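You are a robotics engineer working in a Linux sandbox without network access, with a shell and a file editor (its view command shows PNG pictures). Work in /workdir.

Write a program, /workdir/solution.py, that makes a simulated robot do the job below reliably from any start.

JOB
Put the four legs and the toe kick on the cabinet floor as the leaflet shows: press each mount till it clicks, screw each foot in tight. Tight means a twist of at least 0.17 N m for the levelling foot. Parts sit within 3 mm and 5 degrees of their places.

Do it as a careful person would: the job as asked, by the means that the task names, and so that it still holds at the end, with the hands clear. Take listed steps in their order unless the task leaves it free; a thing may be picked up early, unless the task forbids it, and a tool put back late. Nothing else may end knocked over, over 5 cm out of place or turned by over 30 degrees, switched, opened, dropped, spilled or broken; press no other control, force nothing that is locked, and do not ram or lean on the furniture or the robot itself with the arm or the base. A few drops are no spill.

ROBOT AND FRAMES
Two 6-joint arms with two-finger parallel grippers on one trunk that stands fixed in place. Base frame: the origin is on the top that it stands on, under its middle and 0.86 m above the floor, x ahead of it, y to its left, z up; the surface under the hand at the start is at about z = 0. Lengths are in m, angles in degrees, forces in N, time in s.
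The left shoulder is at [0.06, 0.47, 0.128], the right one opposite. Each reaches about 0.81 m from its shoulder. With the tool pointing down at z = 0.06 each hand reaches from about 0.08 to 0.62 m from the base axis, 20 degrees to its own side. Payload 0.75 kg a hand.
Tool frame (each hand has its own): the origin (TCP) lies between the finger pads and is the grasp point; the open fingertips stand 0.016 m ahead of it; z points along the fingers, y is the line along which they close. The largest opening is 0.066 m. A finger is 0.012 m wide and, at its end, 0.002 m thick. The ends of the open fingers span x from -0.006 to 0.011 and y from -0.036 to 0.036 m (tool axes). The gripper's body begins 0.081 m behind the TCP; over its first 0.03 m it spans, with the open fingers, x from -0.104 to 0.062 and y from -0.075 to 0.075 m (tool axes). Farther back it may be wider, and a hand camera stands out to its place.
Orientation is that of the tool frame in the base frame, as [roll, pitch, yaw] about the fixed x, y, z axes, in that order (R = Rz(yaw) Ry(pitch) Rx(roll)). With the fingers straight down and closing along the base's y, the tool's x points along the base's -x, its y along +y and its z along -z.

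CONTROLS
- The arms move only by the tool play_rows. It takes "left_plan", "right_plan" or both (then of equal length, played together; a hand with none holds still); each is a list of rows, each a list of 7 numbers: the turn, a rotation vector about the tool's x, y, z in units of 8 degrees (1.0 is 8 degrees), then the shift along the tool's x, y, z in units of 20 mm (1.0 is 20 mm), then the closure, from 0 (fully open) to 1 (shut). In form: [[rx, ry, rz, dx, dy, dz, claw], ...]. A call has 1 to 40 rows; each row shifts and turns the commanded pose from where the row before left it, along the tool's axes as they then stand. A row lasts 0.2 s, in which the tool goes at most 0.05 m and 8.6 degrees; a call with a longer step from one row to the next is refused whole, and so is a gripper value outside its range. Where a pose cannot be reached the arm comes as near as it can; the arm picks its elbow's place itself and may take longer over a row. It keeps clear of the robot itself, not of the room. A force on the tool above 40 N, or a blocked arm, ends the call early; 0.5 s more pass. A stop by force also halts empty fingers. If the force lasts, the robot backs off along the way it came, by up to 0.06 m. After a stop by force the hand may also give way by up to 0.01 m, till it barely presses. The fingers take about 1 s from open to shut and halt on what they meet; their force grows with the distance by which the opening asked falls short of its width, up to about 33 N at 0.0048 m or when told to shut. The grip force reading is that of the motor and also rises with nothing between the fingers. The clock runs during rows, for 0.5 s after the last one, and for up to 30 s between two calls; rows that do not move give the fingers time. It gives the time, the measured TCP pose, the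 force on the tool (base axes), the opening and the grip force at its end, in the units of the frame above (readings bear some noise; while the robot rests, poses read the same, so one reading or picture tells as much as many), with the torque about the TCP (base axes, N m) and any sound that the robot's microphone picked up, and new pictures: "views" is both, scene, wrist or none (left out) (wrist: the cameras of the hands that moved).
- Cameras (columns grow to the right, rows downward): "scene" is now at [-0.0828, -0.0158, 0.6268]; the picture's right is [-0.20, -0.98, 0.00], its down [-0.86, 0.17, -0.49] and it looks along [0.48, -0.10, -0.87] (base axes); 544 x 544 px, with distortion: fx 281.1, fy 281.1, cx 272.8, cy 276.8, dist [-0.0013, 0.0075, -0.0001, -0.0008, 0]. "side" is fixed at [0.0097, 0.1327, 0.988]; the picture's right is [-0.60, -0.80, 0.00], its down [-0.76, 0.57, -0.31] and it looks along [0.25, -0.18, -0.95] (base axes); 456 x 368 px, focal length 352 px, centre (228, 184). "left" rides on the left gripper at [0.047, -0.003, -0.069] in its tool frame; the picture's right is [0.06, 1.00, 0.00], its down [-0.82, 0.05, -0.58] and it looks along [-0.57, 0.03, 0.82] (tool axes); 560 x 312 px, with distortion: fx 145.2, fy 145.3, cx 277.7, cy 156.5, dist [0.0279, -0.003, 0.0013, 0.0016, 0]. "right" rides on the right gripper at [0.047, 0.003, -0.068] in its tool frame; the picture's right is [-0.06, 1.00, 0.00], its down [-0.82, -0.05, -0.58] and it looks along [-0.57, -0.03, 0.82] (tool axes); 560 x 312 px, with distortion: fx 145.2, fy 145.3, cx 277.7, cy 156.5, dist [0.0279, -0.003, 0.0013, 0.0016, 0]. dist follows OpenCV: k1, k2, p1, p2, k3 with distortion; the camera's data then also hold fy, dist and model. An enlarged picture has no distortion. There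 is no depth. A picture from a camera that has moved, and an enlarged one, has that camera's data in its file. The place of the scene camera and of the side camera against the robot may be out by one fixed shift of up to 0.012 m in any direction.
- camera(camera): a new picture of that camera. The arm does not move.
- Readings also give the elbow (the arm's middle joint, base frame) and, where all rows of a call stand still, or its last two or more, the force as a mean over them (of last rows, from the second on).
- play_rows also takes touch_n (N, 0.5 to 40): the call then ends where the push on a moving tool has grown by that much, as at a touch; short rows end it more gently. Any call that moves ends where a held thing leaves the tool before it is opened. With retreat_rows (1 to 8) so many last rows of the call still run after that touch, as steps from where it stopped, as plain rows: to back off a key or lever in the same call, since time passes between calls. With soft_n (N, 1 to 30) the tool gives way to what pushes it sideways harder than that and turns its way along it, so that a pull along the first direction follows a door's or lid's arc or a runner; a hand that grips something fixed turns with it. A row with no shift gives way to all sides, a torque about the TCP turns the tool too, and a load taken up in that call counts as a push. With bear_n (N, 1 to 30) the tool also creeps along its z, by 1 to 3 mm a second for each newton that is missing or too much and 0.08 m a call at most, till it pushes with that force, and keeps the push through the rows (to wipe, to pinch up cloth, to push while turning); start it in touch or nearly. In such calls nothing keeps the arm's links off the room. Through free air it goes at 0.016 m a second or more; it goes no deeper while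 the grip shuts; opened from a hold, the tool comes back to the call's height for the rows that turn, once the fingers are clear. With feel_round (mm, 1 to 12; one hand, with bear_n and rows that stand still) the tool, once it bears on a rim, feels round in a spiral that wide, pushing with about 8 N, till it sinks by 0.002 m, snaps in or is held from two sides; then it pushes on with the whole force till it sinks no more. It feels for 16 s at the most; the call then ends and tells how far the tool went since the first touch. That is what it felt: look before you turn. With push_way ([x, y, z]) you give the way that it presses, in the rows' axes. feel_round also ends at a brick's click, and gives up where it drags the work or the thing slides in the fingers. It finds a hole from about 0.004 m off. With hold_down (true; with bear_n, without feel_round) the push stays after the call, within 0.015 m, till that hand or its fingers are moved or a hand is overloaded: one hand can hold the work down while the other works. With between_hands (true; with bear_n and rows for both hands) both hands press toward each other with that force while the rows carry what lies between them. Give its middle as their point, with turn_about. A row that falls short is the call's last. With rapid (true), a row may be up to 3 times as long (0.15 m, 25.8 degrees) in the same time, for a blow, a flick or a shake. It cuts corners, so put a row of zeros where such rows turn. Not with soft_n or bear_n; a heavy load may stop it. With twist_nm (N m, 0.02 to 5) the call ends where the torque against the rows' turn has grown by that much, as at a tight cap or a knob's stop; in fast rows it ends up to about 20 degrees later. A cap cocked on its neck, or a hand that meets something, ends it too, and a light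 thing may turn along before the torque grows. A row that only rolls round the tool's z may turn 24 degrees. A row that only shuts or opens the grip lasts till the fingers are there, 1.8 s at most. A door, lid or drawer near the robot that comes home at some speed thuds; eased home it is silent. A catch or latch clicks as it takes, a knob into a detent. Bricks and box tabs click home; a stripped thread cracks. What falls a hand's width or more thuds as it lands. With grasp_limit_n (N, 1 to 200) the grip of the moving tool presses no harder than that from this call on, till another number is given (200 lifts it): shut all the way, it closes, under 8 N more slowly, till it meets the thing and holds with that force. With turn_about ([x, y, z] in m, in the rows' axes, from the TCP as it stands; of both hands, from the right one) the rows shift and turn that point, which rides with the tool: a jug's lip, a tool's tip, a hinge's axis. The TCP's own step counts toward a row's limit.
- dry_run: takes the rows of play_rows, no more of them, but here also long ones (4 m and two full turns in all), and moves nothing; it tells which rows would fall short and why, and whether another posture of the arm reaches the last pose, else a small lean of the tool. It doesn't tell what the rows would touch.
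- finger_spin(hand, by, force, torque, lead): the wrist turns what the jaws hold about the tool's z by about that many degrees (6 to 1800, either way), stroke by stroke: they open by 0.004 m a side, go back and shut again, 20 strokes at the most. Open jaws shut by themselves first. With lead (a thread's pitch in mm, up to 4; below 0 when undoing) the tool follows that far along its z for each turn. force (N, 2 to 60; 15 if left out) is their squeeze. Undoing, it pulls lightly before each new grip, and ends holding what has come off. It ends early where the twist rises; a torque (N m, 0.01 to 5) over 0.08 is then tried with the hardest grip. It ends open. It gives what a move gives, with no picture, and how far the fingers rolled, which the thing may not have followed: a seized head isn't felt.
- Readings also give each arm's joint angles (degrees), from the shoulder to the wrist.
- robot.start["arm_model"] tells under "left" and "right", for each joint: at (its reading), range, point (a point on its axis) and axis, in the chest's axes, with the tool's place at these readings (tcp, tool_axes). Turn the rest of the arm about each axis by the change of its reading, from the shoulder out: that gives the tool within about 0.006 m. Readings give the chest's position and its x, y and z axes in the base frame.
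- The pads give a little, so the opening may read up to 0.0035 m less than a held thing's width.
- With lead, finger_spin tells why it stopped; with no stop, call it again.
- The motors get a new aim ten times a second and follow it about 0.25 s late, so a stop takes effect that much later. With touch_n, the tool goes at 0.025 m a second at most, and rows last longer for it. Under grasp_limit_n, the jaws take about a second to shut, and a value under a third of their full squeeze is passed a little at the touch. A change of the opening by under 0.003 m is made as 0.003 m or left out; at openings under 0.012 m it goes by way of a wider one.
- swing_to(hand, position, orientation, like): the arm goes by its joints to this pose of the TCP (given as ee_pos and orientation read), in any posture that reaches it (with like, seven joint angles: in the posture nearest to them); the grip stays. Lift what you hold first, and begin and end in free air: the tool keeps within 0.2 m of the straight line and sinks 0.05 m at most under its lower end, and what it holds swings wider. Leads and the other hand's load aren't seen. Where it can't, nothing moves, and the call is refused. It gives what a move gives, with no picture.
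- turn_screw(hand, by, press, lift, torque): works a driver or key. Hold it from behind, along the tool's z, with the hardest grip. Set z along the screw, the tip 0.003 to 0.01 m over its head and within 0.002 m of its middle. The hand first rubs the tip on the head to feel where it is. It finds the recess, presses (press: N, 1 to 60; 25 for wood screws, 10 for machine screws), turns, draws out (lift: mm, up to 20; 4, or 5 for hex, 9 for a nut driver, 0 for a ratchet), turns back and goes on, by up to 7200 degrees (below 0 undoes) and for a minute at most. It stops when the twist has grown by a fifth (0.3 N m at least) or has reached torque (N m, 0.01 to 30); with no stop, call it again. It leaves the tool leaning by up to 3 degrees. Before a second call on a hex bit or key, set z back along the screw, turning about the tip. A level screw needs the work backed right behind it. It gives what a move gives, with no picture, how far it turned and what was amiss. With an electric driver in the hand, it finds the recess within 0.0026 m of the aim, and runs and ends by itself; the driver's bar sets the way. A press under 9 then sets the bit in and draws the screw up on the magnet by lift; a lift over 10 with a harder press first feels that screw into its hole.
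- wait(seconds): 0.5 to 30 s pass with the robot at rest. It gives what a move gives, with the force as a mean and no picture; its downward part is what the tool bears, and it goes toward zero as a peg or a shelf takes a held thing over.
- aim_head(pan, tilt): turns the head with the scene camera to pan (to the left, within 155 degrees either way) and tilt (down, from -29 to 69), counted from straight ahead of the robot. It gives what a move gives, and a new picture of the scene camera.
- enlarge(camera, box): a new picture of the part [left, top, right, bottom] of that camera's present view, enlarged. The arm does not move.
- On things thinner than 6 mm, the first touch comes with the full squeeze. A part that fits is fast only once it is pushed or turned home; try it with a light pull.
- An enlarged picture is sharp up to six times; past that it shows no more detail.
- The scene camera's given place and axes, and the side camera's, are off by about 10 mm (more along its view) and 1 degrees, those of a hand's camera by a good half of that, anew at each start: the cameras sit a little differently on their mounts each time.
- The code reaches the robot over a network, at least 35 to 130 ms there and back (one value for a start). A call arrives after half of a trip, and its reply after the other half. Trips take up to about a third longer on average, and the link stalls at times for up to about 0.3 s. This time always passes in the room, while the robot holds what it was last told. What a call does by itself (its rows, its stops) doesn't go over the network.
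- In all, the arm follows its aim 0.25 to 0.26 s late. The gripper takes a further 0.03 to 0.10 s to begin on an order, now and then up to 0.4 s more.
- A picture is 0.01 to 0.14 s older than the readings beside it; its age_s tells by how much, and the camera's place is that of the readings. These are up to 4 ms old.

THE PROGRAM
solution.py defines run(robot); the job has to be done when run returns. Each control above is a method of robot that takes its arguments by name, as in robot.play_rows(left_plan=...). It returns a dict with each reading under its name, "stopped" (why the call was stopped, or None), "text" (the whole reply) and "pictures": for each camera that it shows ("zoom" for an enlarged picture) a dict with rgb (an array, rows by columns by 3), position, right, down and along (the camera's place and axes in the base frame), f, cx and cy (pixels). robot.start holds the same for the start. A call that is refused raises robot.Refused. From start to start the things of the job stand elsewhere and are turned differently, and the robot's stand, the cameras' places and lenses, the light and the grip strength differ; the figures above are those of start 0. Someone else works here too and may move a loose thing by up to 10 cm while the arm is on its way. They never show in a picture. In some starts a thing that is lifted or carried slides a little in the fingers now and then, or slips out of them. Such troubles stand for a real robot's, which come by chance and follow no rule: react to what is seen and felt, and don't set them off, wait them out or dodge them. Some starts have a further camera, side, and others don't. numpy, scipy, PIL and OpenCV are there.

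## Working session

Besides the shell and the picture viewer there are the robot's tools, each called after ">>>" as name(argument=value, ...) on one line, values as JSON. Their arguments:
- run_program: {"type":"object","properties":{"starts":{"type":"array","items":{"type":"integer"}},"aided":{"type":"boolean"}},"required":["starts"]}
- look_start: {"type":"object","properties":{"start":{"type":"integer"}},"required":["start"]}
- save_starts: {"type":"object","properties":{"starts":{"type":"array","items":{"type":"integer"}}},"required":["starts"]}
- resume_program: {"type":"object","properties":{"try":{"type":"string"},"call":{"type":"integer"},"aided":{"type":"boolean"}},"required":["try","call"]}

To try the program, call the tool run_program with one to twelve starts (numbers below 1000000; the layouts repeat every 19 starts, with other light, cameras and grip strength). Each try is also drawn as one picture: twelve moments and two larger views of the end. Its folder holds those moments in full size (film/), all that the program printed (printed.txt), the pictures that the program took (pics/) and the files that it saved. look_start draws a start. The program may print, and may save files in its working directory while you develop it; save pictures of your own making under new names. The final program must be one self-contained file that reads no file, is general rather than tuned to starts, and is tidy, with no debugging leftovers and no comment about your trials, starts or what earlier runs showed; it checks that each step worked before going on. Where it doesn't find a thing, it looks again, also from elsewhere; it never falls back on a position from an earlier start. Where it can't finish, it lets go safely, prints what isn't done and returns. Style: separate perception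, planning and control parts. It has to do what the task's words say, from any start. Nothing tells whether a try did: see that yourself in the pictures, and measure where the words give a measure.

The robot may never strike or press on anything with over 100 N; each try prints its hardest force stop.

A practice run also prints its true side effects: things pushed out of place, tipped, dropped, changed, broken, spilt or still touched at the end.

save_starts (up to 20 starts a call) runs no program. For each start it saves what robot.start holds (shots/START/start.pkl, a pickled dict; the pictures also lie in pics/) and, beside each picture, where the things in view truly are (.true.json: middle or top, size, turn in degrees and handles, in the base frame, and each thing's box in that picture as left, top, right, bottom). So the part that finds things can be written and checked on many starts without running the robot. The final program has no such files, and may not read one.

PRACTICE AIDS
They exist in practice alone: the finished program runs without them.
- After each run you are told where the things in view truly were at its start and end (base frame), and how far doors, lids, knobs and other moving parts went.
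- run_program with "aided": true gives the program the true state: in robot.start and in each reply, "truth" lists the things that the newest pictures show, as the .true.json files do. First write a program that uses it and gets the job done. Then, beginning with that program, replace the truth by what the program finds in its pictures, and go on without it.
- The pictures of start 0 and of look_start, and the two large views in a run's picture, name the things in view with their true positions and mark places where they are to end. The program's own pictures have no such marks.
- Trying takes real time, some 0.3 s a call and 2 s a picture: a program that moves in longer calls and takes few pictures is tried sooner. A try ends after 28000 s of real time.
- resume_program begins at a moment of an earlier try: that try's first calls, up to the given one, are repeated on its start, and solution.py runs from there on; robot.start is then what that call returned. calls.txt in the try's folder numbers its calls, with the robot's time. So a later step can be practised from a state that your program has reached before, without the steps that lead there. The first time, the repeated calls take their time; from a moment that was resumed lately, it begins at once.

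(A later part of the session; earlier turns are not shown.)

```bash
cd /workdir; cat src/10* src/20* src/30*
```

```text
"""Fits four legs and the toe kick to the cabinet floor, as the leaflet shows."""
from collections import namedtuple

import cv2
import numpy as np
from scipy.optimize import least_squares
from scipy.spatial.transform import Rotation

# ----------------------------------------------------------------------------
# Geometry
# ----------------------------------------------------------------------------

rad, deg, norm = np.radians, np.degrees, np.linalg.norm
UP = np.array([0.0, 0.0, 1.0])


def rot(vector):
    return Rotation.from_rotvec(vector).as_matrix()


def rotvec(matrix):
    return Rotation.from_matrix(matrix[:3, :3]).as_rotvec()


def rot_y(angle):
    c, s = np.cos(angle), np.sin(angle)
    return np.array([[c, 0, s], [0, 1, 0], [-s, 0, c]])


def rot_z(angle):
    c, s = np.cos(angle), np.sin(angle)
    return np.array([[c, -s, 0], [s, c, 0], [0, 0, 1]])


def frame(rotation=None, place=(0, 0, 0)):
    pose = np.eye(4)
    pose[:3, 3] = place
    if rotation is not None:
        pose[:3, :3] = rotation
    return pose


def inverse(pose):
    return frame(pose[:3, :3].T, -pose[:3, :3].T @ pose[:3, 3])


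def apply(pose, points):
    return np.asarray(points) @ pose[:3, :3].T + pose[:3, 3]


def unit(vector):
    return vector / (norm(vector, axis=-1, keepdims=True) + 1e-12)


def shifted(pose, offset):
    return frame(pose[:3, :3], pose[:3, 3] + offset)


def raised(pose, height):
    return shifted(pose, height * UP)


def backed(pose, way):
    """The pose drawn back along its own z."""
    return shifted(pose, -way * pose[:3, 2])


def twisted(pose, twist):
    """The pose shifted by twist[:3] and turned about its own origin by twist[3:]."""
    return frame(rot(twist[3:]) @ pose[:3, :3], pose[:3, 3] + twist[:3])


def difference(pose, other):
    """The twist that takes other to pose."""
    return np.r_[pose[:3, 3] - other[:3, 3], rotvec(pose[:3, :3] @ other[:3, :3].T)]


def aligning(axis, target):
    """The smallest rotation that takes one direction into another."""
    normal = np.cross(axis, target)
    if norm(normal) < 1e-9:
        normal = np.cross(axis, [1.0, 0.3, 0.0]) * 1e-9
    return rot(normal / norm(normal) * np.arctan2(norm(np.cross(axis, target)), axis @ target))


def angle_between(a, b):
    return deg(np.arccos(np.clip(unit(a) @ unit(b), -1, 1)))


def tilt_of(pose):
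    return angle_between(pose[:3, 2], UP)


def yaw_of(pose):
    return np.arctan2(pose[1, 0], pose[0, 0])


def levelled(pose, z):
    return frame(rot_z(yaw_of(pose)), [*pose[:2, 3], z])


def circle(radius, z, count, centre=(0, 0), start=0.0, end=2 * np.pi):
    """Points and tangents of a level circle or arc."""
    a = start + (np.arange(count) + 0.5) * (end - start) / count
    points = np.c_[centre[0] + radius * np.cos(a), centre[1] + radius * np.sin(a), np.full(count, z)]
    return points, np.c_[-np.sin(a), np.cos(a), np.zeros(count)]


def segment(a, b, count):
    """Points and tangents of a straight line."""
    a, b = np.array(a, float), np.array(b, float)
    share = (np.arange(count) + 0.5) / count
    return a + share[:, None] * (b - a), np.tile(unit(b - a), (count, 1))


# ----------------------------------------------------------------------------
# Shapes of the things
# ----------------------------------------------------------------------------

MAT_Z, PANEL_Z = 0.014, 0.032
WHITE, BLUE, MAT, WOOD, DARK, GREY, PALE, BLACK = range(8)


class Ring:
    """A cylinder about the z axis, hollow where bore is not zero."""

    def __init__(self, radius, low, high, bore=0.0, centre=(0, 0)):
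        self.radius, self.low, self.high, self.bore = radius, low, high, bore
        self.centre = np.array(centre, float)

    def distance(self, points):
        radial = norm(points[..., :2] - self.centre, axis=-1)
        side = np.maximum(radial - self.radius, self.bore - radial if self.bore else -1)
        end = np.maximum(points[..., 2] - self.high, self.low - points[..., 2])
        return np.hypot(np.maximum(side, 0), np.maximum(end, 0)) + np.minimum(np.maximum(side, end), 0)

    def hides(self, points, eye, skin=0.0002):
        way, flat = eye - points, points[:, :2] - self.centre
        rise = np.where(abs(way[:, 2]) < 1e-9, 1e-9, way[:, 2])
        ends = (np.array([[self.low + skin], [self.high - skin]]) - points[:, 2]) / rise
        first, last = np.maximum(ends.min(0), 0), np.minimum(ends.max(0), 1)
        nearest = -(flat * way[:, :2]).sum(1) / ((way[:, :2] ** 2).sum(1) + 1e-12)
        radial = [norm(flat + t[:, None] * way[:, :2], axis=1)
                  for t in (np.clip(nearest, first, last), first, last)]
        return ((first < last) & (radial[0] < self.radius - skin)
                & (np.maximum(radial[1], radial[2]) > self.bore + skin))


class Block:
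    """A convex solid: the points p with normals @ p <= limits."""

    def __init__(self, normals, limits):
        size = norm(np.array(normals, float), axis=1)
        self.normals, self.limits = np.array(normals) / size[:, None], np.array(limits) / size

    @classmethod
    def box(cls, low, high):
        return cls(np.r_[np.eye(3), -np.eye(3)], np.r_[high, -np.array(low)])

    def distance(self, points):
        return (points @ self.normals.T - self.limits).max(-1)

    def hides(self, points, eye, skin=0.0002):
        rate = (eye - points) @ self.normals.T
        rate = np.where(abs(rate) < 1e-9, 1e-9, rate)
        crossing = (self.limits - skin - points @ self.normals.T) / rate
        return np.where(rate < 0, crossing, 0).max(1).clip(0) < np.where(rate > 0, crossing, 1).min(1).clip(None, 1)


class Shape:
    """A solid made of pieces, with lines that show as edges and coloured spots on its skin."""

    def __init__(self, name, pieces, lines=(), skin=None):
        self.name, self.pieces, self.lines, self.skin = name, pieces, list(lines), skin or {}
        self.points = np.concatenate([line[0] for line in self.lines] + list(self.skin.values()) + [np.empty((0, 3))])
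        self.radius = norm(self.points, axis=1).max() if skin else np.inf

    def distance(self, points):
        return np.min([piece.distance(points) for piece in self.pieces], 0)

    def hides(self, points, eye):
        return np.any([piece.hides(points, eye) for piece in self.pieces], 0)

    def contours(self, eye):
        """Further lines that depend on where the eye is."""
        return []

    def edges(self, eye):
        lines = self.lines + self.contours(eye)
        points, tangents = (np.concatenate([line[k] for line in lines]) for k in (0, 1))
        signs = np.concatenate([np.full(len(line[0]), line[2] if len(line) > 2 else 0) for line in lines])
        seen = ~self.hides(points, eye)
        return points[seen], tangents[seen], signs[seen]

    def spots(self, eye):
        """The spots of the skin that the eye sees, and their colours."""
        points = np.concatenate(list(self.skin.values()))
        colours = np.concatenate([np.full(len(spots), colour) for colour, spots in self.skin.items()])
        seen = ~self.hides(points, eye)
        return points[seen], colours[seen]

    def sketch(self, pose, eye):
        """An equivalent pose, and the edges and spots that show from afar."""
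        eye = apply(inverse(pose), eye)
        return pose, self.edges(eye), self.spots(eye)


class Body:
    """A shape at a pose."""

    def __init__(self, shape, pose):
        self.shape, self.pose = shape, pose

    @property
    def place(self):
        return self.pose[:3, 3]

    @property
    def axis(self):
        return self.pose[:3, 2]

    @property
    def points(self):
        return apply(self.pose, self.shape.points)

    def moved(self, motion):
        return Body(self.shape, motion @ self.pose)

    def distance(self, points):
        return self.shape.distance(apply(inverse(self.pose), points))

    def hides(self, points, eye):
        back = inverse(self.pose)
        return self.shape.hides(apply(back, points), apply(back, eye))


def hidden(points, eye, bodies):
    return np.any([body.hides(points, eye) for body in bodies] + [np.zeros(len(points), bool)], 0)


def outline(half_x, half_y, z, count, centre=(0, 0)):
    """The four sides of a level rectangle, anticlockwise from the one at +y."""
    corners = np.c_[centre + np.array([[1, 1], [-1, 1], [-1, -1], [1, -1]]) * [half_x, half_y], np.full(4, z)]
    return [segment(a, b, count) for a, b in zip(corners, np.roll(corners, -1, 0))]


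def rings(*sizes):
    """Points on level circles, given as radius and height."""
    return np.concatenate([circle(r, z, int(4 + 500 * r), start=100 * z, end=100 * z + 2 * np.pi)[0] for r, z in sizes])


def lattice(xs, ys, zs):
    return np.stack(np.meshgrid(xs, ys, zs, indexing='ij'), -1).reshape(-1, 3)


class Panel(Shape):
    """The cabinet floor: origin in the middle of its top, y toward the blue stripe."""

    HALF = np.array([0.14, 0.12])
    STRIPE = (0.094, 0.110)
    HOLES = np.array([[0.1, 0.045, 0], [-0.1, 0.045, 0], [0.1, -0.08, 0], [-0.1, -0.08, 0]])

    def __init__(self):
        lines = [(*segment([0.135, self.STRIPE[1], 0], [-0.135, self.STRIPE[1], 0], 30), 1),
                 (*segment([-0.135, self.STRIPE[0], 0], [0.135, self.STRIPE[0], 0], 30), 1)]
        lines += [(*circle(0.008, 0, 20, hole[:2]), 1) for hole in self.HOLES]
        super().__init__('panel', [Block.box([*-self.HALF, -0.018], [*self.HALF, 0])], lines)
        self.sides = outline(*self.HALF, 0, 40)

    def contours(self, eye):
        """The outline of the top; a long side that faces the eye is as white as the top."""
        return [(points, tangents, -1) for k, (points, tangents) in enumerate(self.sides)
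                if k % 2 or (eye - points[0]) @ np.cross(tangents[0], UP) < 0]

    def plan(self, x, y):
        """What speaks for each colour at these places of the panel's plane."""
        beyond = np.maximum(abs(x) - self.HALF[0], abs(y) - self.HALF[1])
        stripe = (beyond < 0) & (y > self.STRIPE[0]) & (y < self.STRIPE[1])
        return {WHITE: 1.0 * (beyond < 0) - stripe - (beyond > 0) * (beyond < 0.03), BLUE: 3.0 * stripe}


class Board(Shape):
    """The kit board: origin in the middle of its mat, x toward the leaflet."""

    HALF = np.array([0.17, 0.3])
    RIM = 0.006
    HOLDERS = ((-0.132, 0.197, 0.012), (-0.078, 0.258, 0.012), (0.084, 0.197, 0.022), (0.138, 0.258, 0.022))

    def __init__(self):
        x, y = self.HALF
        pieces = [Block.box([-x, -y, -MAT_Z], [x, y, 0])]
        lines = [(*side, 1) for side in outline(x - 0.003, y - self.RIM, 0, 50)]
        for side in (-1, 1):
            middle = side * (y - self.RIM / 2)
            pieces.append(Block.box([-x, middle - self.RIM / 2, 0], [x, middle + self.RIM / 2, 0.022]))
            for along, across, height in self.HOLDERS:
                place = np.array([along, side * across, 0])
                pieces.append(Block.box(place - [0.017, 0.017, 0], place + [0.017, 0.017, height]))
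                lines += outline(0.017, 0.017, height, 5, place[:2])
        super().__init__('board', pieces, lines)

    def plan(self, x, y):
        beyond = np.maximum(abs(x) - self.HALF[0], abs(y) - self.HALF[1])
        return {MAT: 1.0 * (beyond < 0) - (beyond > 0) * (beyond < 0.03), WOOD: -0.5 * (beyond < -0.01)}


class Kick(Shape):
    """The toe kick: origin at half height between the clips' middles, y toward its board."""

    FACE, BACK, half = 0.031, 0.043, 0.04
    CLIP = (0.0025, 0.0165)

    def __init__(self):
        face, back, top = self.FACE, self.BACK, self.half
        pieces, lines, dark = [Block.box([-0.14, face, -top], [0.14, back, top])], [], []
        for y in (face, back):
            lines += [segment([-0.138, y, z], [0.138, y, z], 36) for z in (-top, top)]
            lines += [segment([x, y, -0.038], [x, y, 0.038], 10) for x in (-0.14, 0.14)]
        lines += [segment([x, face, top], [x, back, top], 4) for x in (-0.14, 0.14)]
        for x in (-0.1, 0.1):
            pieces += [Ring(0.0192, *self.CLIP, 0.0156, (x, 0)),
                       Block.box([x - 0.007, 0.018, self.CLIP[0]], [x + 0.007, face, self.CLIP[1]]),
                       Block.box([x - 0.018, face - 0.0035, -0.002], [x + 0.018, face, 0.021])]
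            lines += [circle(r, z, 20, (x, 0), -0.7, np.pi + 0.7) for r in (0.0156, 0.0192) for z in self.CLIP]
            lines += [segment([x - 0.016, y, z], [x + 0.016, y, z], 8) for y, z in ((face, 0.021), (face - 0.0035, -0.002))]
            lines += [segment([x + u, face - 0.002, 0], [x + u, face - 0.002, 0.019], 6) for u in (-0.018, 0.018)]
            dark.append(lattice(x + np.array([-0.012, 0, 0.012]), [face - 0.0035], [0.004, 0.018]))
        pale = np.r_[lattice([-0.13, -0.06, 0, 0.06, 0.13], [face, back], [-0.025, 0.01, 0.032]),
                     lattice([-0.11, -0.09, 0.09, 0.11], [back], [0, 0.008, 0.016])]
        white = lattice(np.linspace(-0.13, 0.13, 9), [(face + back) / 2], [top])
        super().__init__('toe kick', pieces, lines, {DARK: np.concatenate(dark), PALE: pale, WHITE: white})


class Turned(Shape):
    """A round part, with its origin in its middle and z up as it is to be fitted."""

    def __init__(self, name, pieces, rims, skin):
        super().__init__(name, pieces, [circle(r, z, int(12 + 1600 * r)) for r, z in rims], skin)
        self.half = max(piece.high for piece in pieces)
        self.sketches = [(self.edges(eye), self.spots(eye))
                         for eye in (0.7 * rot_y(a)[:, 2] for a in rad(np.arange(0, 181, 5)))]

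    def sketch(self, pose, eye):
        eye = apply(inverse(pose), eye)
        return pose @ frame(rot_z(np.arctan2(eye[1], eye[0]))), *self.sketches[round(angle_between(eye, UP) / 5)]

    def contours(self, eye):
        lines, facing, away = [], np.arctan2(eye[1], eye[0]), norm(eye[:2])
        for piece in self.pieces:
            if away > 1.05 * piece.radius:
                for turn in (-1, 1):
                    a = facing + turn * np.arccos(piece.radius / away)
                    x, y = piece.radius * np.cos(a), piece.radius * np.sin(a)
                    count = int(2 + 400 * (piece.high - piece.low))
                    lines.append((*segment([x, y, piece.low + 0.001], [x, y, piece.high - 0.001], count),
                                  turn * (DARK in self.skin)))
        return lines


PANEL, BOARD, KICK = Panel(), Board(), Kick()
MOUNT = Turned('mount',
               [Ring(0.0075, -0.0195, -0.009), Ring(0.028, -0.0088, -0.0038), Ring(0.02, -0.0038, 0.0188, 0.0151)],
               [(0.0075, -0.0195), (0.028, -0.0088), (0.028, -0.0038), (0.02, 0.0188), (0.0151, 0.0173)],
               {GREY: rings((0.024, -0.0038), (0.024, -0.0088), (0.014, -0.0088), (0.02, 0.002), (0.02, 0.012),
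                            (0.0175, 0.0188), (0.0075, -0.014))})
TUBE = Turned('tube', [Ring(0.0148, -0.0393, 0.0393, 0.0098)],
              [(0.0148, -0.0393), (0.0148, 0.0393), (0.0098, 0.038), (0.0098, -0.038)],
              {DARK: rings(*((0.0148, z) for z in np.linspace(-0.032, 0.032, 6)), (0.004, 0.039), (0.004, -0.039))})
FOOT = Turned('foot', [Ring(0.009, -0.016, 0.002), Ring(0.0252, 0.002, 0.0147)],
              [(0.009, -0.016), (0.0252, 0.002), (0.0252, 0.0147), (0.0211, 0.016)],
              {DARK: rings((0.0252, 0.007), (0.0252, 0.011), (0.02, 0.002), (0.013, 0.002), (0.009, -0.006)),
               GREY: rings((0.017, 0.016), (0.009, 0.016))})
NEIGHBOURS = Shape('leaflet and door beside the board',
                   [Block([[-1, 0, 0.727], [0, 1, 0], [0, -1, 0], [0, 0, 1], [1, 0, 0]],
                          [-0.207, 0.25, 0.24, 0.255, 0.42]),
                    Block.box([-0.16, 0.358, -MAT_Z], [0.14, 0.83, 0.005])])
ROOM = Shape('table and mast', [Block([UP], [0]), Ring(0.045, 0, 0.02, centre=(0.03, 0)),
                                Ring(0.022, 0, 0.15, centre=(0.02, 0)), Ring(0.035, 0.15, 0.7, centre=(-0.01, 0))])

# How many there are, the width where they are gripped, the height of their origin over the panel
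# when they are home, how far above that they enter, and the tilts in which they can be set down.
Fitting = namedtuple('Fitting', 'count width seat travel rests')
FITTINGS = {MOUNT: Fitting(4, 0.04, 0.009, 0.0105, (0, 27, 110)),
            TUBE: Fitting(4, 0.0296, 0.0462, 0.021, (0,)),
            KICK: Fitting(1, 0.012, 0.04, 0.043, (0,)),
            FOOT: Fitting(4, 0.0504, 0.082, 0.0195, (0, 50))}
FULL_GAP, FINGERTIP = 0.066, 0.016


def hand_points(gap):
    """Points on the skin of the gripper, in its tool frame."""
    points = []
    for back in (0, 0.008, 0.017, 0.028, 0.042, 0.06, 0.08):
        half, inner, outer = min(0.006 + 0.36 * back, 0.028), 0.075 * back, min(0.002 + 0.42 * back, 0.03)
        across = gap / 2 + np.array([inner, outer])
        points.append(lattice(0.0025 + np.array([-half, 0, half]), np.r_[across, -across], [FINGERTIP - back]))
    points.append(lattice([-0.035, 0, 0.035], np.linspace(-0.075, 0.075, 7), [-0.081, -0.111]))
    points.append(lattice([0.035, 0.062], [-0.02, 0, 0.02], [-0.066, -0.092]))
    points += [lattice([x], [-0.022, 0, 0.022], [z]) for x, z in
               ((-0.104, -0.094), (-0.082, -0.103), (-0.06, -0.11), (-0.113, -0.117), (-0.073, -0.136))]
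    points += [circle(0.04, z, 8)[0] for z in (-0.14, -0.185, -0.23)]
    return np.concatenate(points)


def fingers(gap):
    """The two fingers as something that blocks the view."""
    limits = [0.017, -gap / 2 - 0.0002, gap / 2 + 0.01, 0.0153, 0.0103, 0.06]
    return Shape('fingers', [Block([[0, 0, 1], [0, -s, -0.075], [0, s, 0.42], [1, 0, 0.36], [-1, 0, 0.36], [0, 0, -1]],
                                   limits) for s in (1, -1)])


# ----------------------------------------------------------------------------
# Kinematics
# ----------------------------------------------------------------------------

SIDES = {'left': -1, 'right': 1}
ELBOW_OFFSET, UPPER_ARM, FOREARM, HAND = 0.05955, 0.3, 0.3, 0.1997
JOINT_LOW = rad([-170, -100, 16, -170, -100, -171])
JOINT_HIGH = rad([170, 68, 170, 170, 123, 171])


class Kinematics:
    """One arm, as its motors read it and, once calibrated, as it truly stands."""

    def __init__(self, side):
        self.shoulder = np.array([0.06, -0.47 * SIDES[side], 0.128])
        self.offsets = np.zeros(6)
        self.shift = np.zeros(3)
        self.camera = self.given_camera = None

    def links(self, joints):
        """Places of elbow and wrist, and the pose of the tool, as the motors read them."""
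        upper = rot_z(joints[0]) @ rot_y(joints[1])
        fore = upper @ rot_y(joints[2])
        hand = fore @ rot_z(joints[3]) @ rot_y(joints[4]) @ rot_z(joints[5])
        elbow = self.shoulder + upper @ [ELBOW_OFFSET, 0, UPPER_ARM]
        wrist = elbow + FOREARM * fore[:, 2]
        return elbow, wrist, frame(hand, wrist + HAND * hand[:, 2])

    def read_pose(self, joints):
        return self.links(joints)[2]

    def read_joints(self, pose, twist=0.0):
        """Joints for a pose as read, with the forearm's twist as near to the given one as can be."""
        wrist = pose[:3, 3] - HAND * pose[:3, 2] - self.shoulder
        upper, bend = np.hypot(ELBOW_OFFSET, UPPER_ARM), np.arctan2(ELBOW_OFFSET, UPPER_ARM)
        cosine = (wrist @ wrist - upper ** 2 - FOREARM ** 2) / (2 * upper * FOREARM)
        if abs(cosine) > 1:
            return None
        elbow = np.arccos(cosine)
        waist = np.arctan2(wrist[1], wrist[0])
        shoulder = (np.arctan2(np.hypot(wrist[0], wrist[1]), wrist[2]) - bend
                    - np.arctan2(FOREARM * np.sin(elbow), upper + FOREARM * cosine))
        rest = (rot_z(waist) @ rot_y(shoulder + elbow + bend)).T @ pose[:3, :3]
        flip = 1 if rest[0, 2] * np.cos(twist) + rest[1, 2] * np.sin(twist) >= 0 else -1
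        return np.array([waist, shoulder, elbow + bend, np.arctan2(flip * rest[1, 2], flip * rest[0, 2]),
                         flip * np.arccos(np.clip(rest[2, 2], -1, 1)),
                         np.arctan2(flip * rest[2, 1], -flip * rest[2, 0])])

    def pose(self, joints):
        return shifted(self.read_pose(joints + self.offsets), self.shift)

    def joints(self, pose, twist=0.0):
        """Joint readings that bring the tool truly to the pose, or None."""
        joints = self.read_joints(shifted(pose, -self.shift), twist)
        if joints is None:
            return None
        joints = joints - self.offsets
        return joints if (joints > JOINT_LOW).all() and (joints < JOINT_HIGH).all() else None

    def calibrate(self, sightings):
        """Fits joint offsets and camera mount to pairs of joints and true camera poses.

        Returns each sighting's miss in metres."""
        spread = np.r_[[0.02] * 3, [0.05] * 3, [0.008] * 3, [0.012] * 3, 0.012, 0.012, 0.002]

        def misses(x):
            mount = twisted(self.given_camera, x[6:12])
            return np.array([difference(shifted(self.read_pose(q + x[:6]), x[12:]) @ mount, seen)
                             for q, seen in sightings]) * [1, 1, 1, 0.2, 0.2, 0.2]

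        best = least_squares(lambda x: np.r_[misses(x).ravel() / 0.0004, x / spread],
                             np.zeros(15), loss='soft_l1', x_scale=spread).x
        miss = norm(misses(best), axis=1)
        self.offsets, self.shift, self.camera = best[:6], best[12:], twisted(self.given_camera, best[6:12])
        return miss
```

```bash
cd /workdir; cat src/40* src/55*
```

```text
# ----------------------------------------------------------------------------
# Perception: pictures and fitting shapes to their edges
# ----------------------------------------------------------------------------

def camera_pose(data):
    u, _, v = np.linalg.svd(np.column_stack([data['right'], data['down'], data['along']]))
    return frame(u @ v, data['position'])


class Picture:
    """A picture without distortion and the pose that it was taken from."""

    def __init__(self, data, pose=None):
        self.rgb = np.asarray(data['rgb'])
        self.smooth = cv2.GaussianBlur(self.rgb.astype(np.float32), (0, 0), 0.9)
        self.size = np.array(self.rgb.shape[1::-1])
        self.focal = data['f']
        self.centre = np.array([data['cx'], data['cy']]) - 0.5
        self.pose = camera_pose(data) if pose is None else pose
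        self.grain = max(0.3, 0.55 * np.percentile(norm(np.diff(self.smooth[::4, ::2], axis=1), axis=2), 35))

    @property
    def eye(self):
        return self.pose[:3, 3]

    def local(self, points):
        return (points - self.eye) @ self.pose[:3, :3]

    def project(self, points):
        local = self.local(points)
        return self.centre + self.focal * local[..., :2] / np.maximum(local[..., 2:], 1e-3)

    def holds(self, pixels, margin=3):
        return ((pixels > margin) & (pixels < self.size - 1 - margin)).all(-1)

    def rays(self, pixels):
        flat = (np.asarray(pixels, float) - self.centre) / self.focal
        return np.concatenate([flat, np.ones(flat.shape[:-1] + (1,))], -1) @ self.pose[:3, :3].T

    def on_level(self, pixels, z):
        rays = self.rays(pixels)
        return self.eye + rays * (z - self.eye[2]) / rays[..., 2:]

    def colours(self, pixels):
        grid = pixels.reshape(len(pixels), -1, 2).astype(np.float32)
        found = cv2.remap(self.smooth, grid, None, cv2.INTER_LINEAR, borderMode=cv2.BORDER_REPLICATE)
        return found.reshape(pixels.shape[:-1] + (3,))

    def edges_near(self, points, tangents, signs, reach, length):
        """Finds the edge next to each point, within reach pixels, and how far it stands out of the grain.

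        A sign of 1 asks for an edge that is darker to the left of the tangent."""
        pixels = self.project(points)
        along = unit(self.project(points + 1e-4 * tangents) - pixels)
        across = np.c_[-along[:, 1], along[:, 0]]
        steps, spans = np.arange(-reach - 2, reach + 3), np.linspace(-length, length, 3 if length < 2 else 5)
        profile = self.colours(pixels[:, None, None] + steps[None, :, None, None] * across[:, None, None]
                               + spans[None, None, :, None] * along[:, None, None]).mean(2)
        slope = (profile[:, 2:] - profile[:, :-2]) / 2
        strength = np.where(slope.sum(2) * signs[:, None] < 0, 0, norm(slope, axis=2))
        contrast = strength / np.sqrt(profile[:, 1:-1].mean(2) + 8)
        before, here, after = contrast[:, :-2], contrast[:, 1:-1], contrast[:, 2:]
        offsets = steps[2:-2] + 0.5 * (before - after) / np.minimum(before - 2 * here + after, -1e-6)
        merit = np.where((here >= before) & (here > after),
                         np.sqrt(here) * np.exp(-0.5 * (offsets / (0.8 * reach + 0.5)) ** 2), 0)
        rows, best = np.arange(len(points)), merit.argmax(1)
        found = merit[rows, best] > 0
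        return (pixels + across * np.where(found, offsets[rows, best], 0)[:, None], across,
                strength[rows, best + 1] * found / self.grain)


def stitch(wide, tiles, focal):
    """Joins enlarged pictures into one, each brought to the brightness of the wide picture."""
    corners = np.array([(np.array([u, v]) - tile.centre) * focal / tile.focal
                        for tile in tiles for u, v in ((0, 0), tile.size - 1)])
    centre, size = -corners.min(0), np.ptp(corners, axis=0).astype(int)

    def resampled(picture, values, border):
        scale = focal / picture.focal
        warp = np.c_[scale * np.eye(2), centre - scale * picture.centre]
        return cv2.warpAffine(values, warp, tuple(int(n) for n in size), borderMode=border)

    coarse = resampled(wide, wide.rgb.astype(np.float32), cv2.BORDER_REPLICATE)
    total, weights = coarse * 1e-4, np.full(coarse.shape[:2], 1e-4, np.float32)
    for tile in tiles:
        fine = resampled(tile, tile.rgb.astype(np.float32), cv2.BORDER_REPLICATE)
        ramps = [np.minimum(np.arange(n), np.arange(n)[::-1]).clip(0, 20) / 20 for n in tile.size[::-1]]
        weight = resampled(tile, np.outer(*ramps).astype(np.float32), cv2.BORDER_CONSTANT)
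        fair = (weight > 0.5) & (fine.max(2) < 240) & (coarse.min(2) > 25) & (fine.min(2) > 25)
        gain = np.median(coarse[fair] / fine[fair], 0) if fair.sum() > 100 else 1
        total += fine * gain * weight[..., None]
        weights += weight
    rgb = (total / weights[..., None]).clip(0, 255).astype(np.uint8)
    return Picture({'rgb': rgb, 'f': focal, 'cx': centre[0] + 0.5, 'cy': centre[1] + 0.5}, wide.pose)


def fit_pose(shape, pose, pictures, reaches, spread, occluders=(), prior=None):
    """Moves a shape until its edges lie on those in the pictures.

    The edges are sought within each of the reaches (m) in turn. Returns the pose,
    the share of its visible edges that were matched, and their number."""
    prior, share, count = pose if prior is None else prior, 0.0, 0
    for reach in reaches:
        matches, sought = [], 0
        for picture in pictures:
            points, tangents, signs = shape.edges(apply(inverse(pose), picture.eye))
            world = apply(pose, points)
            seen = picture.holds(picture.project(world)) & (picture.local(world)[:, 2] > 0.02)
            seen[seen] = ~hidden(world[seen], picture.eye, occluders)
            if seen.sum() < 3:
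                continue
            scale = picture.focal / np.median(picture.local(world[seen])[:, 2])
            pixels, across, strength = picture.edges_near(
                world[seen], tangents[seen] @ pose[:3, :3].T, signs[seen], int(np.clip(reach * scale, 2, 60)),
                np.clip(0.0012 * scale, 1.5, 4))
            weight = np.clip((strength - 1.6) / 3, 0, 1)
            matches.append((picture, points[seen], pixels, across, weight, max(0.25 * reach * scale, 0.35)))
            sought += seen.sum()
        if not matches:
            return prior, 0.0, 0
        for _ in range(4):
            normal = np.diag(1 / spread ** 2)
            pull = -normal @ difference(pose, prior)
            count = 0
            for picture, points, pixels, across, weight, sigma in matches:
                world = apply(pose, points)
                local = picture.local(world)
                miss = ((picture.project(world) - pixels) * across).sum(1) / sigma
                gradient = np.c_[across, -(across * local[:, :2]).sum(1) / local[:, 2]]
                gradient = gradient @ picture.pose[:3, :3].T * picture.focal / (local[:, 2:] * sigma)
                jacobian = np.c_[gradient, np.cross(world - pose[:3, 3], gradient)]
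                trust = 0.25 * weight / (1 + (miss / 1.5) ** 2) ** 2
                normal = normal + jacobian.T @ (jacobian * trust[:, None])
                pull = pull - jacobian.T @ (trust * miss)
                count += ((abs(miss) < 2.5) & (weight > 0.3)).sum()
            pose = twisted(pose, np.linalg.solve(normal, pull))
        share = count / sought
    return pose, share, count


def locate(shape, guesses, pictures, spread, occluders, tries, reaches=(0.005, 0.003, 0.0015, 0.0008)):
    """The best of several fits that begin scattered round the guesses: its pose and its share of edges."""
    occluders = [body for body in occluders if any(
        body.hides(apply(guesses[0], shape.points), picture.eye).any() for picture in pictures)]
    scatter = np.random.default_rng(0).normal(size=(tries, 6)) * spread
    scatter[0] = 0
    best = 0, guesses[0], 0.0
    for k, twist in enumerate(scatter):
        for guess in guesses:
            pose, share, count = fit_pose(shape, twisted(guess, twist), pictures, reaches, spread, occluders, guess)
            best = max(best, (share * count ** 0.5, pose, share), key=lambda fit: fit[0])
        if best[2] > 0.9 - 0.02 * k:
            break
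    return best[1:]


# ----------------------------------------------------------------------------
# Perception: keeping track of the table
# ----------------------------------------------------------------------------

class Trouble(Exception):
    """A step did not work out."""


Seat = namedtuple('Seat', 'shape hole')


class Table:
    """What is known about the things on the table and in the hands."""

    def __init__(self):
        self.panel = self.board = None
        self.loose = []
        self.held = {}
        self.placed = {}
        self.home = set()

    @property
    def grounds(self):
        return [self.panel, self.board, Body(ROOM, np.eye(4))]

    @property
    def assembly(self):
        return [self.panel] + [self.part(seat) for seat in self.placed]

    @property
    def everything(self):
        return self.assembly + self.loose + self.grounds[1:] + [Body(NEIGHBOURS, self.board.pose)]

    def part(self, seat):
        return Body(seat.shape, self.panel.pose @ self.placed[seat])

    def seats(self, shape):
        return [Seat(shape, hole) for hole in range(FITTINGS[shape].count)]

    def supports(self, seat):
        """The seats of the parts that take a part."""
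        if seat.shape is KICK:
            return [Seat(TUBE, 0), Seat(TUBE, 1)]
        return [] if seat.shape is MOUNT else [Seat(MOUNT if seat.shape is TUBE else TUBE, seat.hole)]

    def mouths(self, seat):
        """The middles of the rims at which a part enters."""
        tops = [apply(self.part(below).pose, below.shape.half * UP) for below in self.supports(seat)]
        return np.array(tops or [apply(self.panel.pose, PANEL.HOLES[seat.hole])])

    def target(self, seat):
        """The pose of a part when it is home."""
        mouths = apply(inverse(self.panel.pose), self.mouths(seat))
        along = mouths[0] - mouths[-1]
        return self.panel.pose @ frame(rot_z(np.arctan2(along[1], along[0])),
                                       [*mouths.mean(0)[:2], FITTINGS[seat.shape].seat])

    def standing_out(self, seat):
        """How far a placed part is above its home."""
        return self.placed[seat][2, 3] - FITTINGS[seat.shape].seat


class Eyes:
    """Takes pictures and brings the table up to date from them."""

    def __init__(self, robot, table):
        self.robot, self.table = robot, table
        self.head_error = None

    def enlarged(self, camera, box, pose):
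        return Picture(self.robot.enlarge(camera=camera, box=[int(x) for x in box])['pictures']['zoom'], pose)

    def mosaic(self, camera, wide):
        """A sharp picture of as much of the work area as the camera sees."""
        area = lattice(np.linspace(0.03, 0.66, 22), np.linspace(-0.5, 0.5, 35), [0, 0.1])
        pixels = wide.project(area[wide.local(area)[:, 2] > 0.5 * norm(area - wide.eye, axis=1)])
        side = wide.size[0] // 4
        low, high = np.maximum(pixels.min(0), 6), np.minimum(pixels.max(0), wide.size - 6)
        us, vs = (np.linspace(a, b - side, int(np.ceil((b - a) / (side - 3)))) for a, b in zip(low, high))
        tiles = [self.enlarged(camera, [u, v, u + side, v + side], wide.pose) for u in us for v in vs]
        return stitch(wide, tiles, 1430 * wide.eye[2])

    def survey(self):
        """Finds the panel, the board and the loose things with the head camera."""
        wide = Picture(self.robot.aim_head(pan=0, tilt=58)['pictures']['scene'])
        picture = self.mosaic('scene', wide)
        if self.head_error is not None:
            picture.pose = wide.pose @ self.head_error
        overview = Overview(picture)
        seen = self.panel_in(overview)
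        self.table.panel = Body(PANEL, levelled(seen, PANEL_Z))
        if self.head_error is None:
            picture.pose = self.table.panel.pose @ inverse(seen) @ wide.pose
            self.head_error = inverse(wide.pose) @ picture.pose
        if self.table.board is None:
            guess = overview.flat_thing(BOARD, MAT_Z, rad(np.arange(-30, 31, 2)))
            self.table.board = Body(BOARD, fit_pose(BOARD, guess, [picture], (0.012, 0.006, 0.003, 0.002),
                                                    np.r_[0.02, 0.02, 0.0003, 0.001, 0.001, 0.05], [self.table.panel])[0])
        self.table.loose = Search(overview, self.table).run(self.table.loose)

    def panel_in(self, overview):
        """The panel's pose in an overview: where it was last, or else wherever its colours show."""
        table = self.table
        spread = np.r_[[0.03] * 3, [0.04] * 3] if self.head_error is None else np.r_[0.03, 0.03, 3e-4, 1e-3, 1e-3, 0.1]
        for anew in (False, True) if table.panel else (True,):
            guess = (overview.flat_thing(PANEL, PANEL_Z, rad(np.arange(0, 360, 3))) if anew
                     else levelled(table.panel.pose, PANEL_Z))
            parts = [Body(seat.shape, guess @ pose) for seat, pose in table.placed.items()]
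            pose, share, _ = fit_pose(PANEL, guess, [overview.picture], (0.02, 0.012, 0.006, 0.003, 0.0015, 0.001),
                                      spread, parts)
            if share > (0.45 if anew else 0.7):
                return pose
        raise Trouble('the cabinet floor is not in sight')

    def survey_from(self, arm):
        """Searches for the missing things with a hand camera."""
        wide = Picture(self.robot.camera(camera=arm.side)['pictures'][arm.side], arm.eye)
        search = Search(Overview(self.mosaic(arm.side, wide)), self.table)
        search.known += self.table.loose
        self.table.loose += search.run([])

    def whole(self, arm):
        return self.enlarged(arm.side, [0, 0, *arm.lens.size], arm.eye)

    def close_up(self, arm, place, radius):
        """A hand camera's picture of a ball of space."""
        lens = arm.lens
        local = apply(inverse(arm.eye), place)
        half = np.clip(lens.focal * radius * norm(local) / local[2] ** 2, 30, lens.size[1] / 2)
        middle = np.clip(lens.centre + lens.focal * local[:2] / local[2], half, lens.size - half)
        return self.enlarged(arm.side, np.r_[middle - half, middle + half], arm.eye)

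    def in_the_way(self, arm, but=None):
        """All that may hide something from a hand camera."""
        bodies = self.table.assembly[1:] + self.table.loose + [Body(fingers(arm.gap), arm.pose)]
        if arm.side in self.table.held:
            bodies.append(self.table.held[arm.side].moved(arm.pose))
        return [body for body in bodies if but is None or body.shape is not but.shape
                or norm(body.place - but.place) > 0.001]

    def panel_pictures(self, arm):
        width, height = arm.lens.size
        return [self.whole(arm), self.enlarged(arm.side, [0.23 * width, 0, 0.77 * width, 0.535 * height], arm.eye)]

    def calibrate(self, arm, looks):
        """Fits an arm's model to pairs of joints and pictures of the panel; tells whether they agree."""
        model, panel = arm.model, self.table.panel.pose
        for spread, first in ((0.015, 0), (0.005, 2), (0.002, 3)):
            sightings = []
            for joints, pictures in looks:
                hand = model.pose(joints)
                for picture in pictures:
                    picture.pose = hand @ model.camera
                pose, share = locate(PANEL, [panel], pictures, np.repeat([spread, 3 * spread], 3),
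                                     [Body(fingers(arm.gap), hand)] + self.table.loose, 20,
                                     (0.02, 0.012, 0.006, 0.003, 0.0015, 0.0007)[first:])
                if share > 0.5:
                    sightings.append((joints, panel @ inverse(pose) @ hand @ model.camera))
            misses = model.calibrate(sightings) if sightings else []
        return len(misses) > 4 and np.median(misses) < 0.0015

    def look_at_loose(self, arm, body):
        """Measures a loose thing from close by."""
        pictures = [self.whole(arm) if body.shape is KICK else self.close_up(arm, body.place, body.shape.radius + 0.02)]
        others = self.in_the_way(arm, body) + [self.table.board]
        spread = np.r_[[0.006] * 3, [0.02 if body.shape is KICK else 0.15] * 3]
        pose, share = locate(body.shape, [body.pose], pictures, spread, others, 25)
        if share < 0.62 and body.shape is not KICK:
            guesses = [pose] + [resting(body.shape, frame(turn, body.place), arm.eye[:3, 3], self.table.grounds)
                                for turn in attitudes(body.shape, 30)]
            pose, share = locate(body.shape, guesses, pictures, 1.5 * spread, others, 3)
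        if share < 0.5:
            raise Trouble(f'the {body.shape.name} is not where it was')
        body.pose = pose

    def look_in_hand(self, arm):
        """Measures how the hand holds its part."""
        held = self.table.held[arm.side]
        body = held.moved(arm.pose)
        pictures = [self.whole(arm) if held.shape is KICK else self.close_up(arm, body.place, held.shape.radius + 0.006)]
        spread = np.r_[[0.003] * 3, [0.02 if held.shape is KICK else 0.06] * 3]
        others = self.in_the_way(arm, body)
        pose, share = locate(held.shape, [body.pose], pictures, spread, others, 20, (0.003, 0.0015, 0.0008, 0.0005))
        if share < 0.6:
            pose, share = locate(held.shape, [pose, body.pose], pictures, 3 * spread, others, 20)
        if share < 0.4:
            raise Trouble(f'the {held.shape.name} cannot be made out in the hand')
        held.pose = inverse(arm.pose) @ pose

    def look_at_panel(self, arm, places=()):
        """Measures the panel as this hand sees it now, most exactly round the given places."""
        pictures = [self.whole(arm)] + [self.close_up(arm, place, 0.035) for place in places]
        pose, share = locate(PANEL, [levelled(self.table.panel.pose, PANEL_Z)], pictures,
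                             np.r_[0.005, 0.005, 0.002, 0.006, 0.006, 0.02], self.in_the_way(arm), 12,
                             (0.008, 0.004, 0.002, 0.001, 0.0006))
        if share < 0.45:
            raise Trouble('the cabinet floor is not where it was')
        self.table.panel.pose = pose

    def look_at_placed(self, arm, seat):
        """Measures a part on the panel; tells whether it was found there."""
        body = self.table.part(seat)
        pictures = [self.whole(arm) if seat.shape is KICK else self.close_up(arm, body.place, body.shape.radius + 0.008)]
        spread = np.r_[0.002, 0.002, 0.005, [0.01 if seat.shape is KICK else 0.04] * 3]
        pose, share = locate(seat.shape, [body.pose], pictures, spread, self.in_the_way(arm, body), 20,
                             (0.003, 0.0015, 0.0008, 0.0005))
        if share > 0.45:
            self.table.placed[seat] = inverse(self.table.panel.pose) @ pose
        return share > 0.45
```

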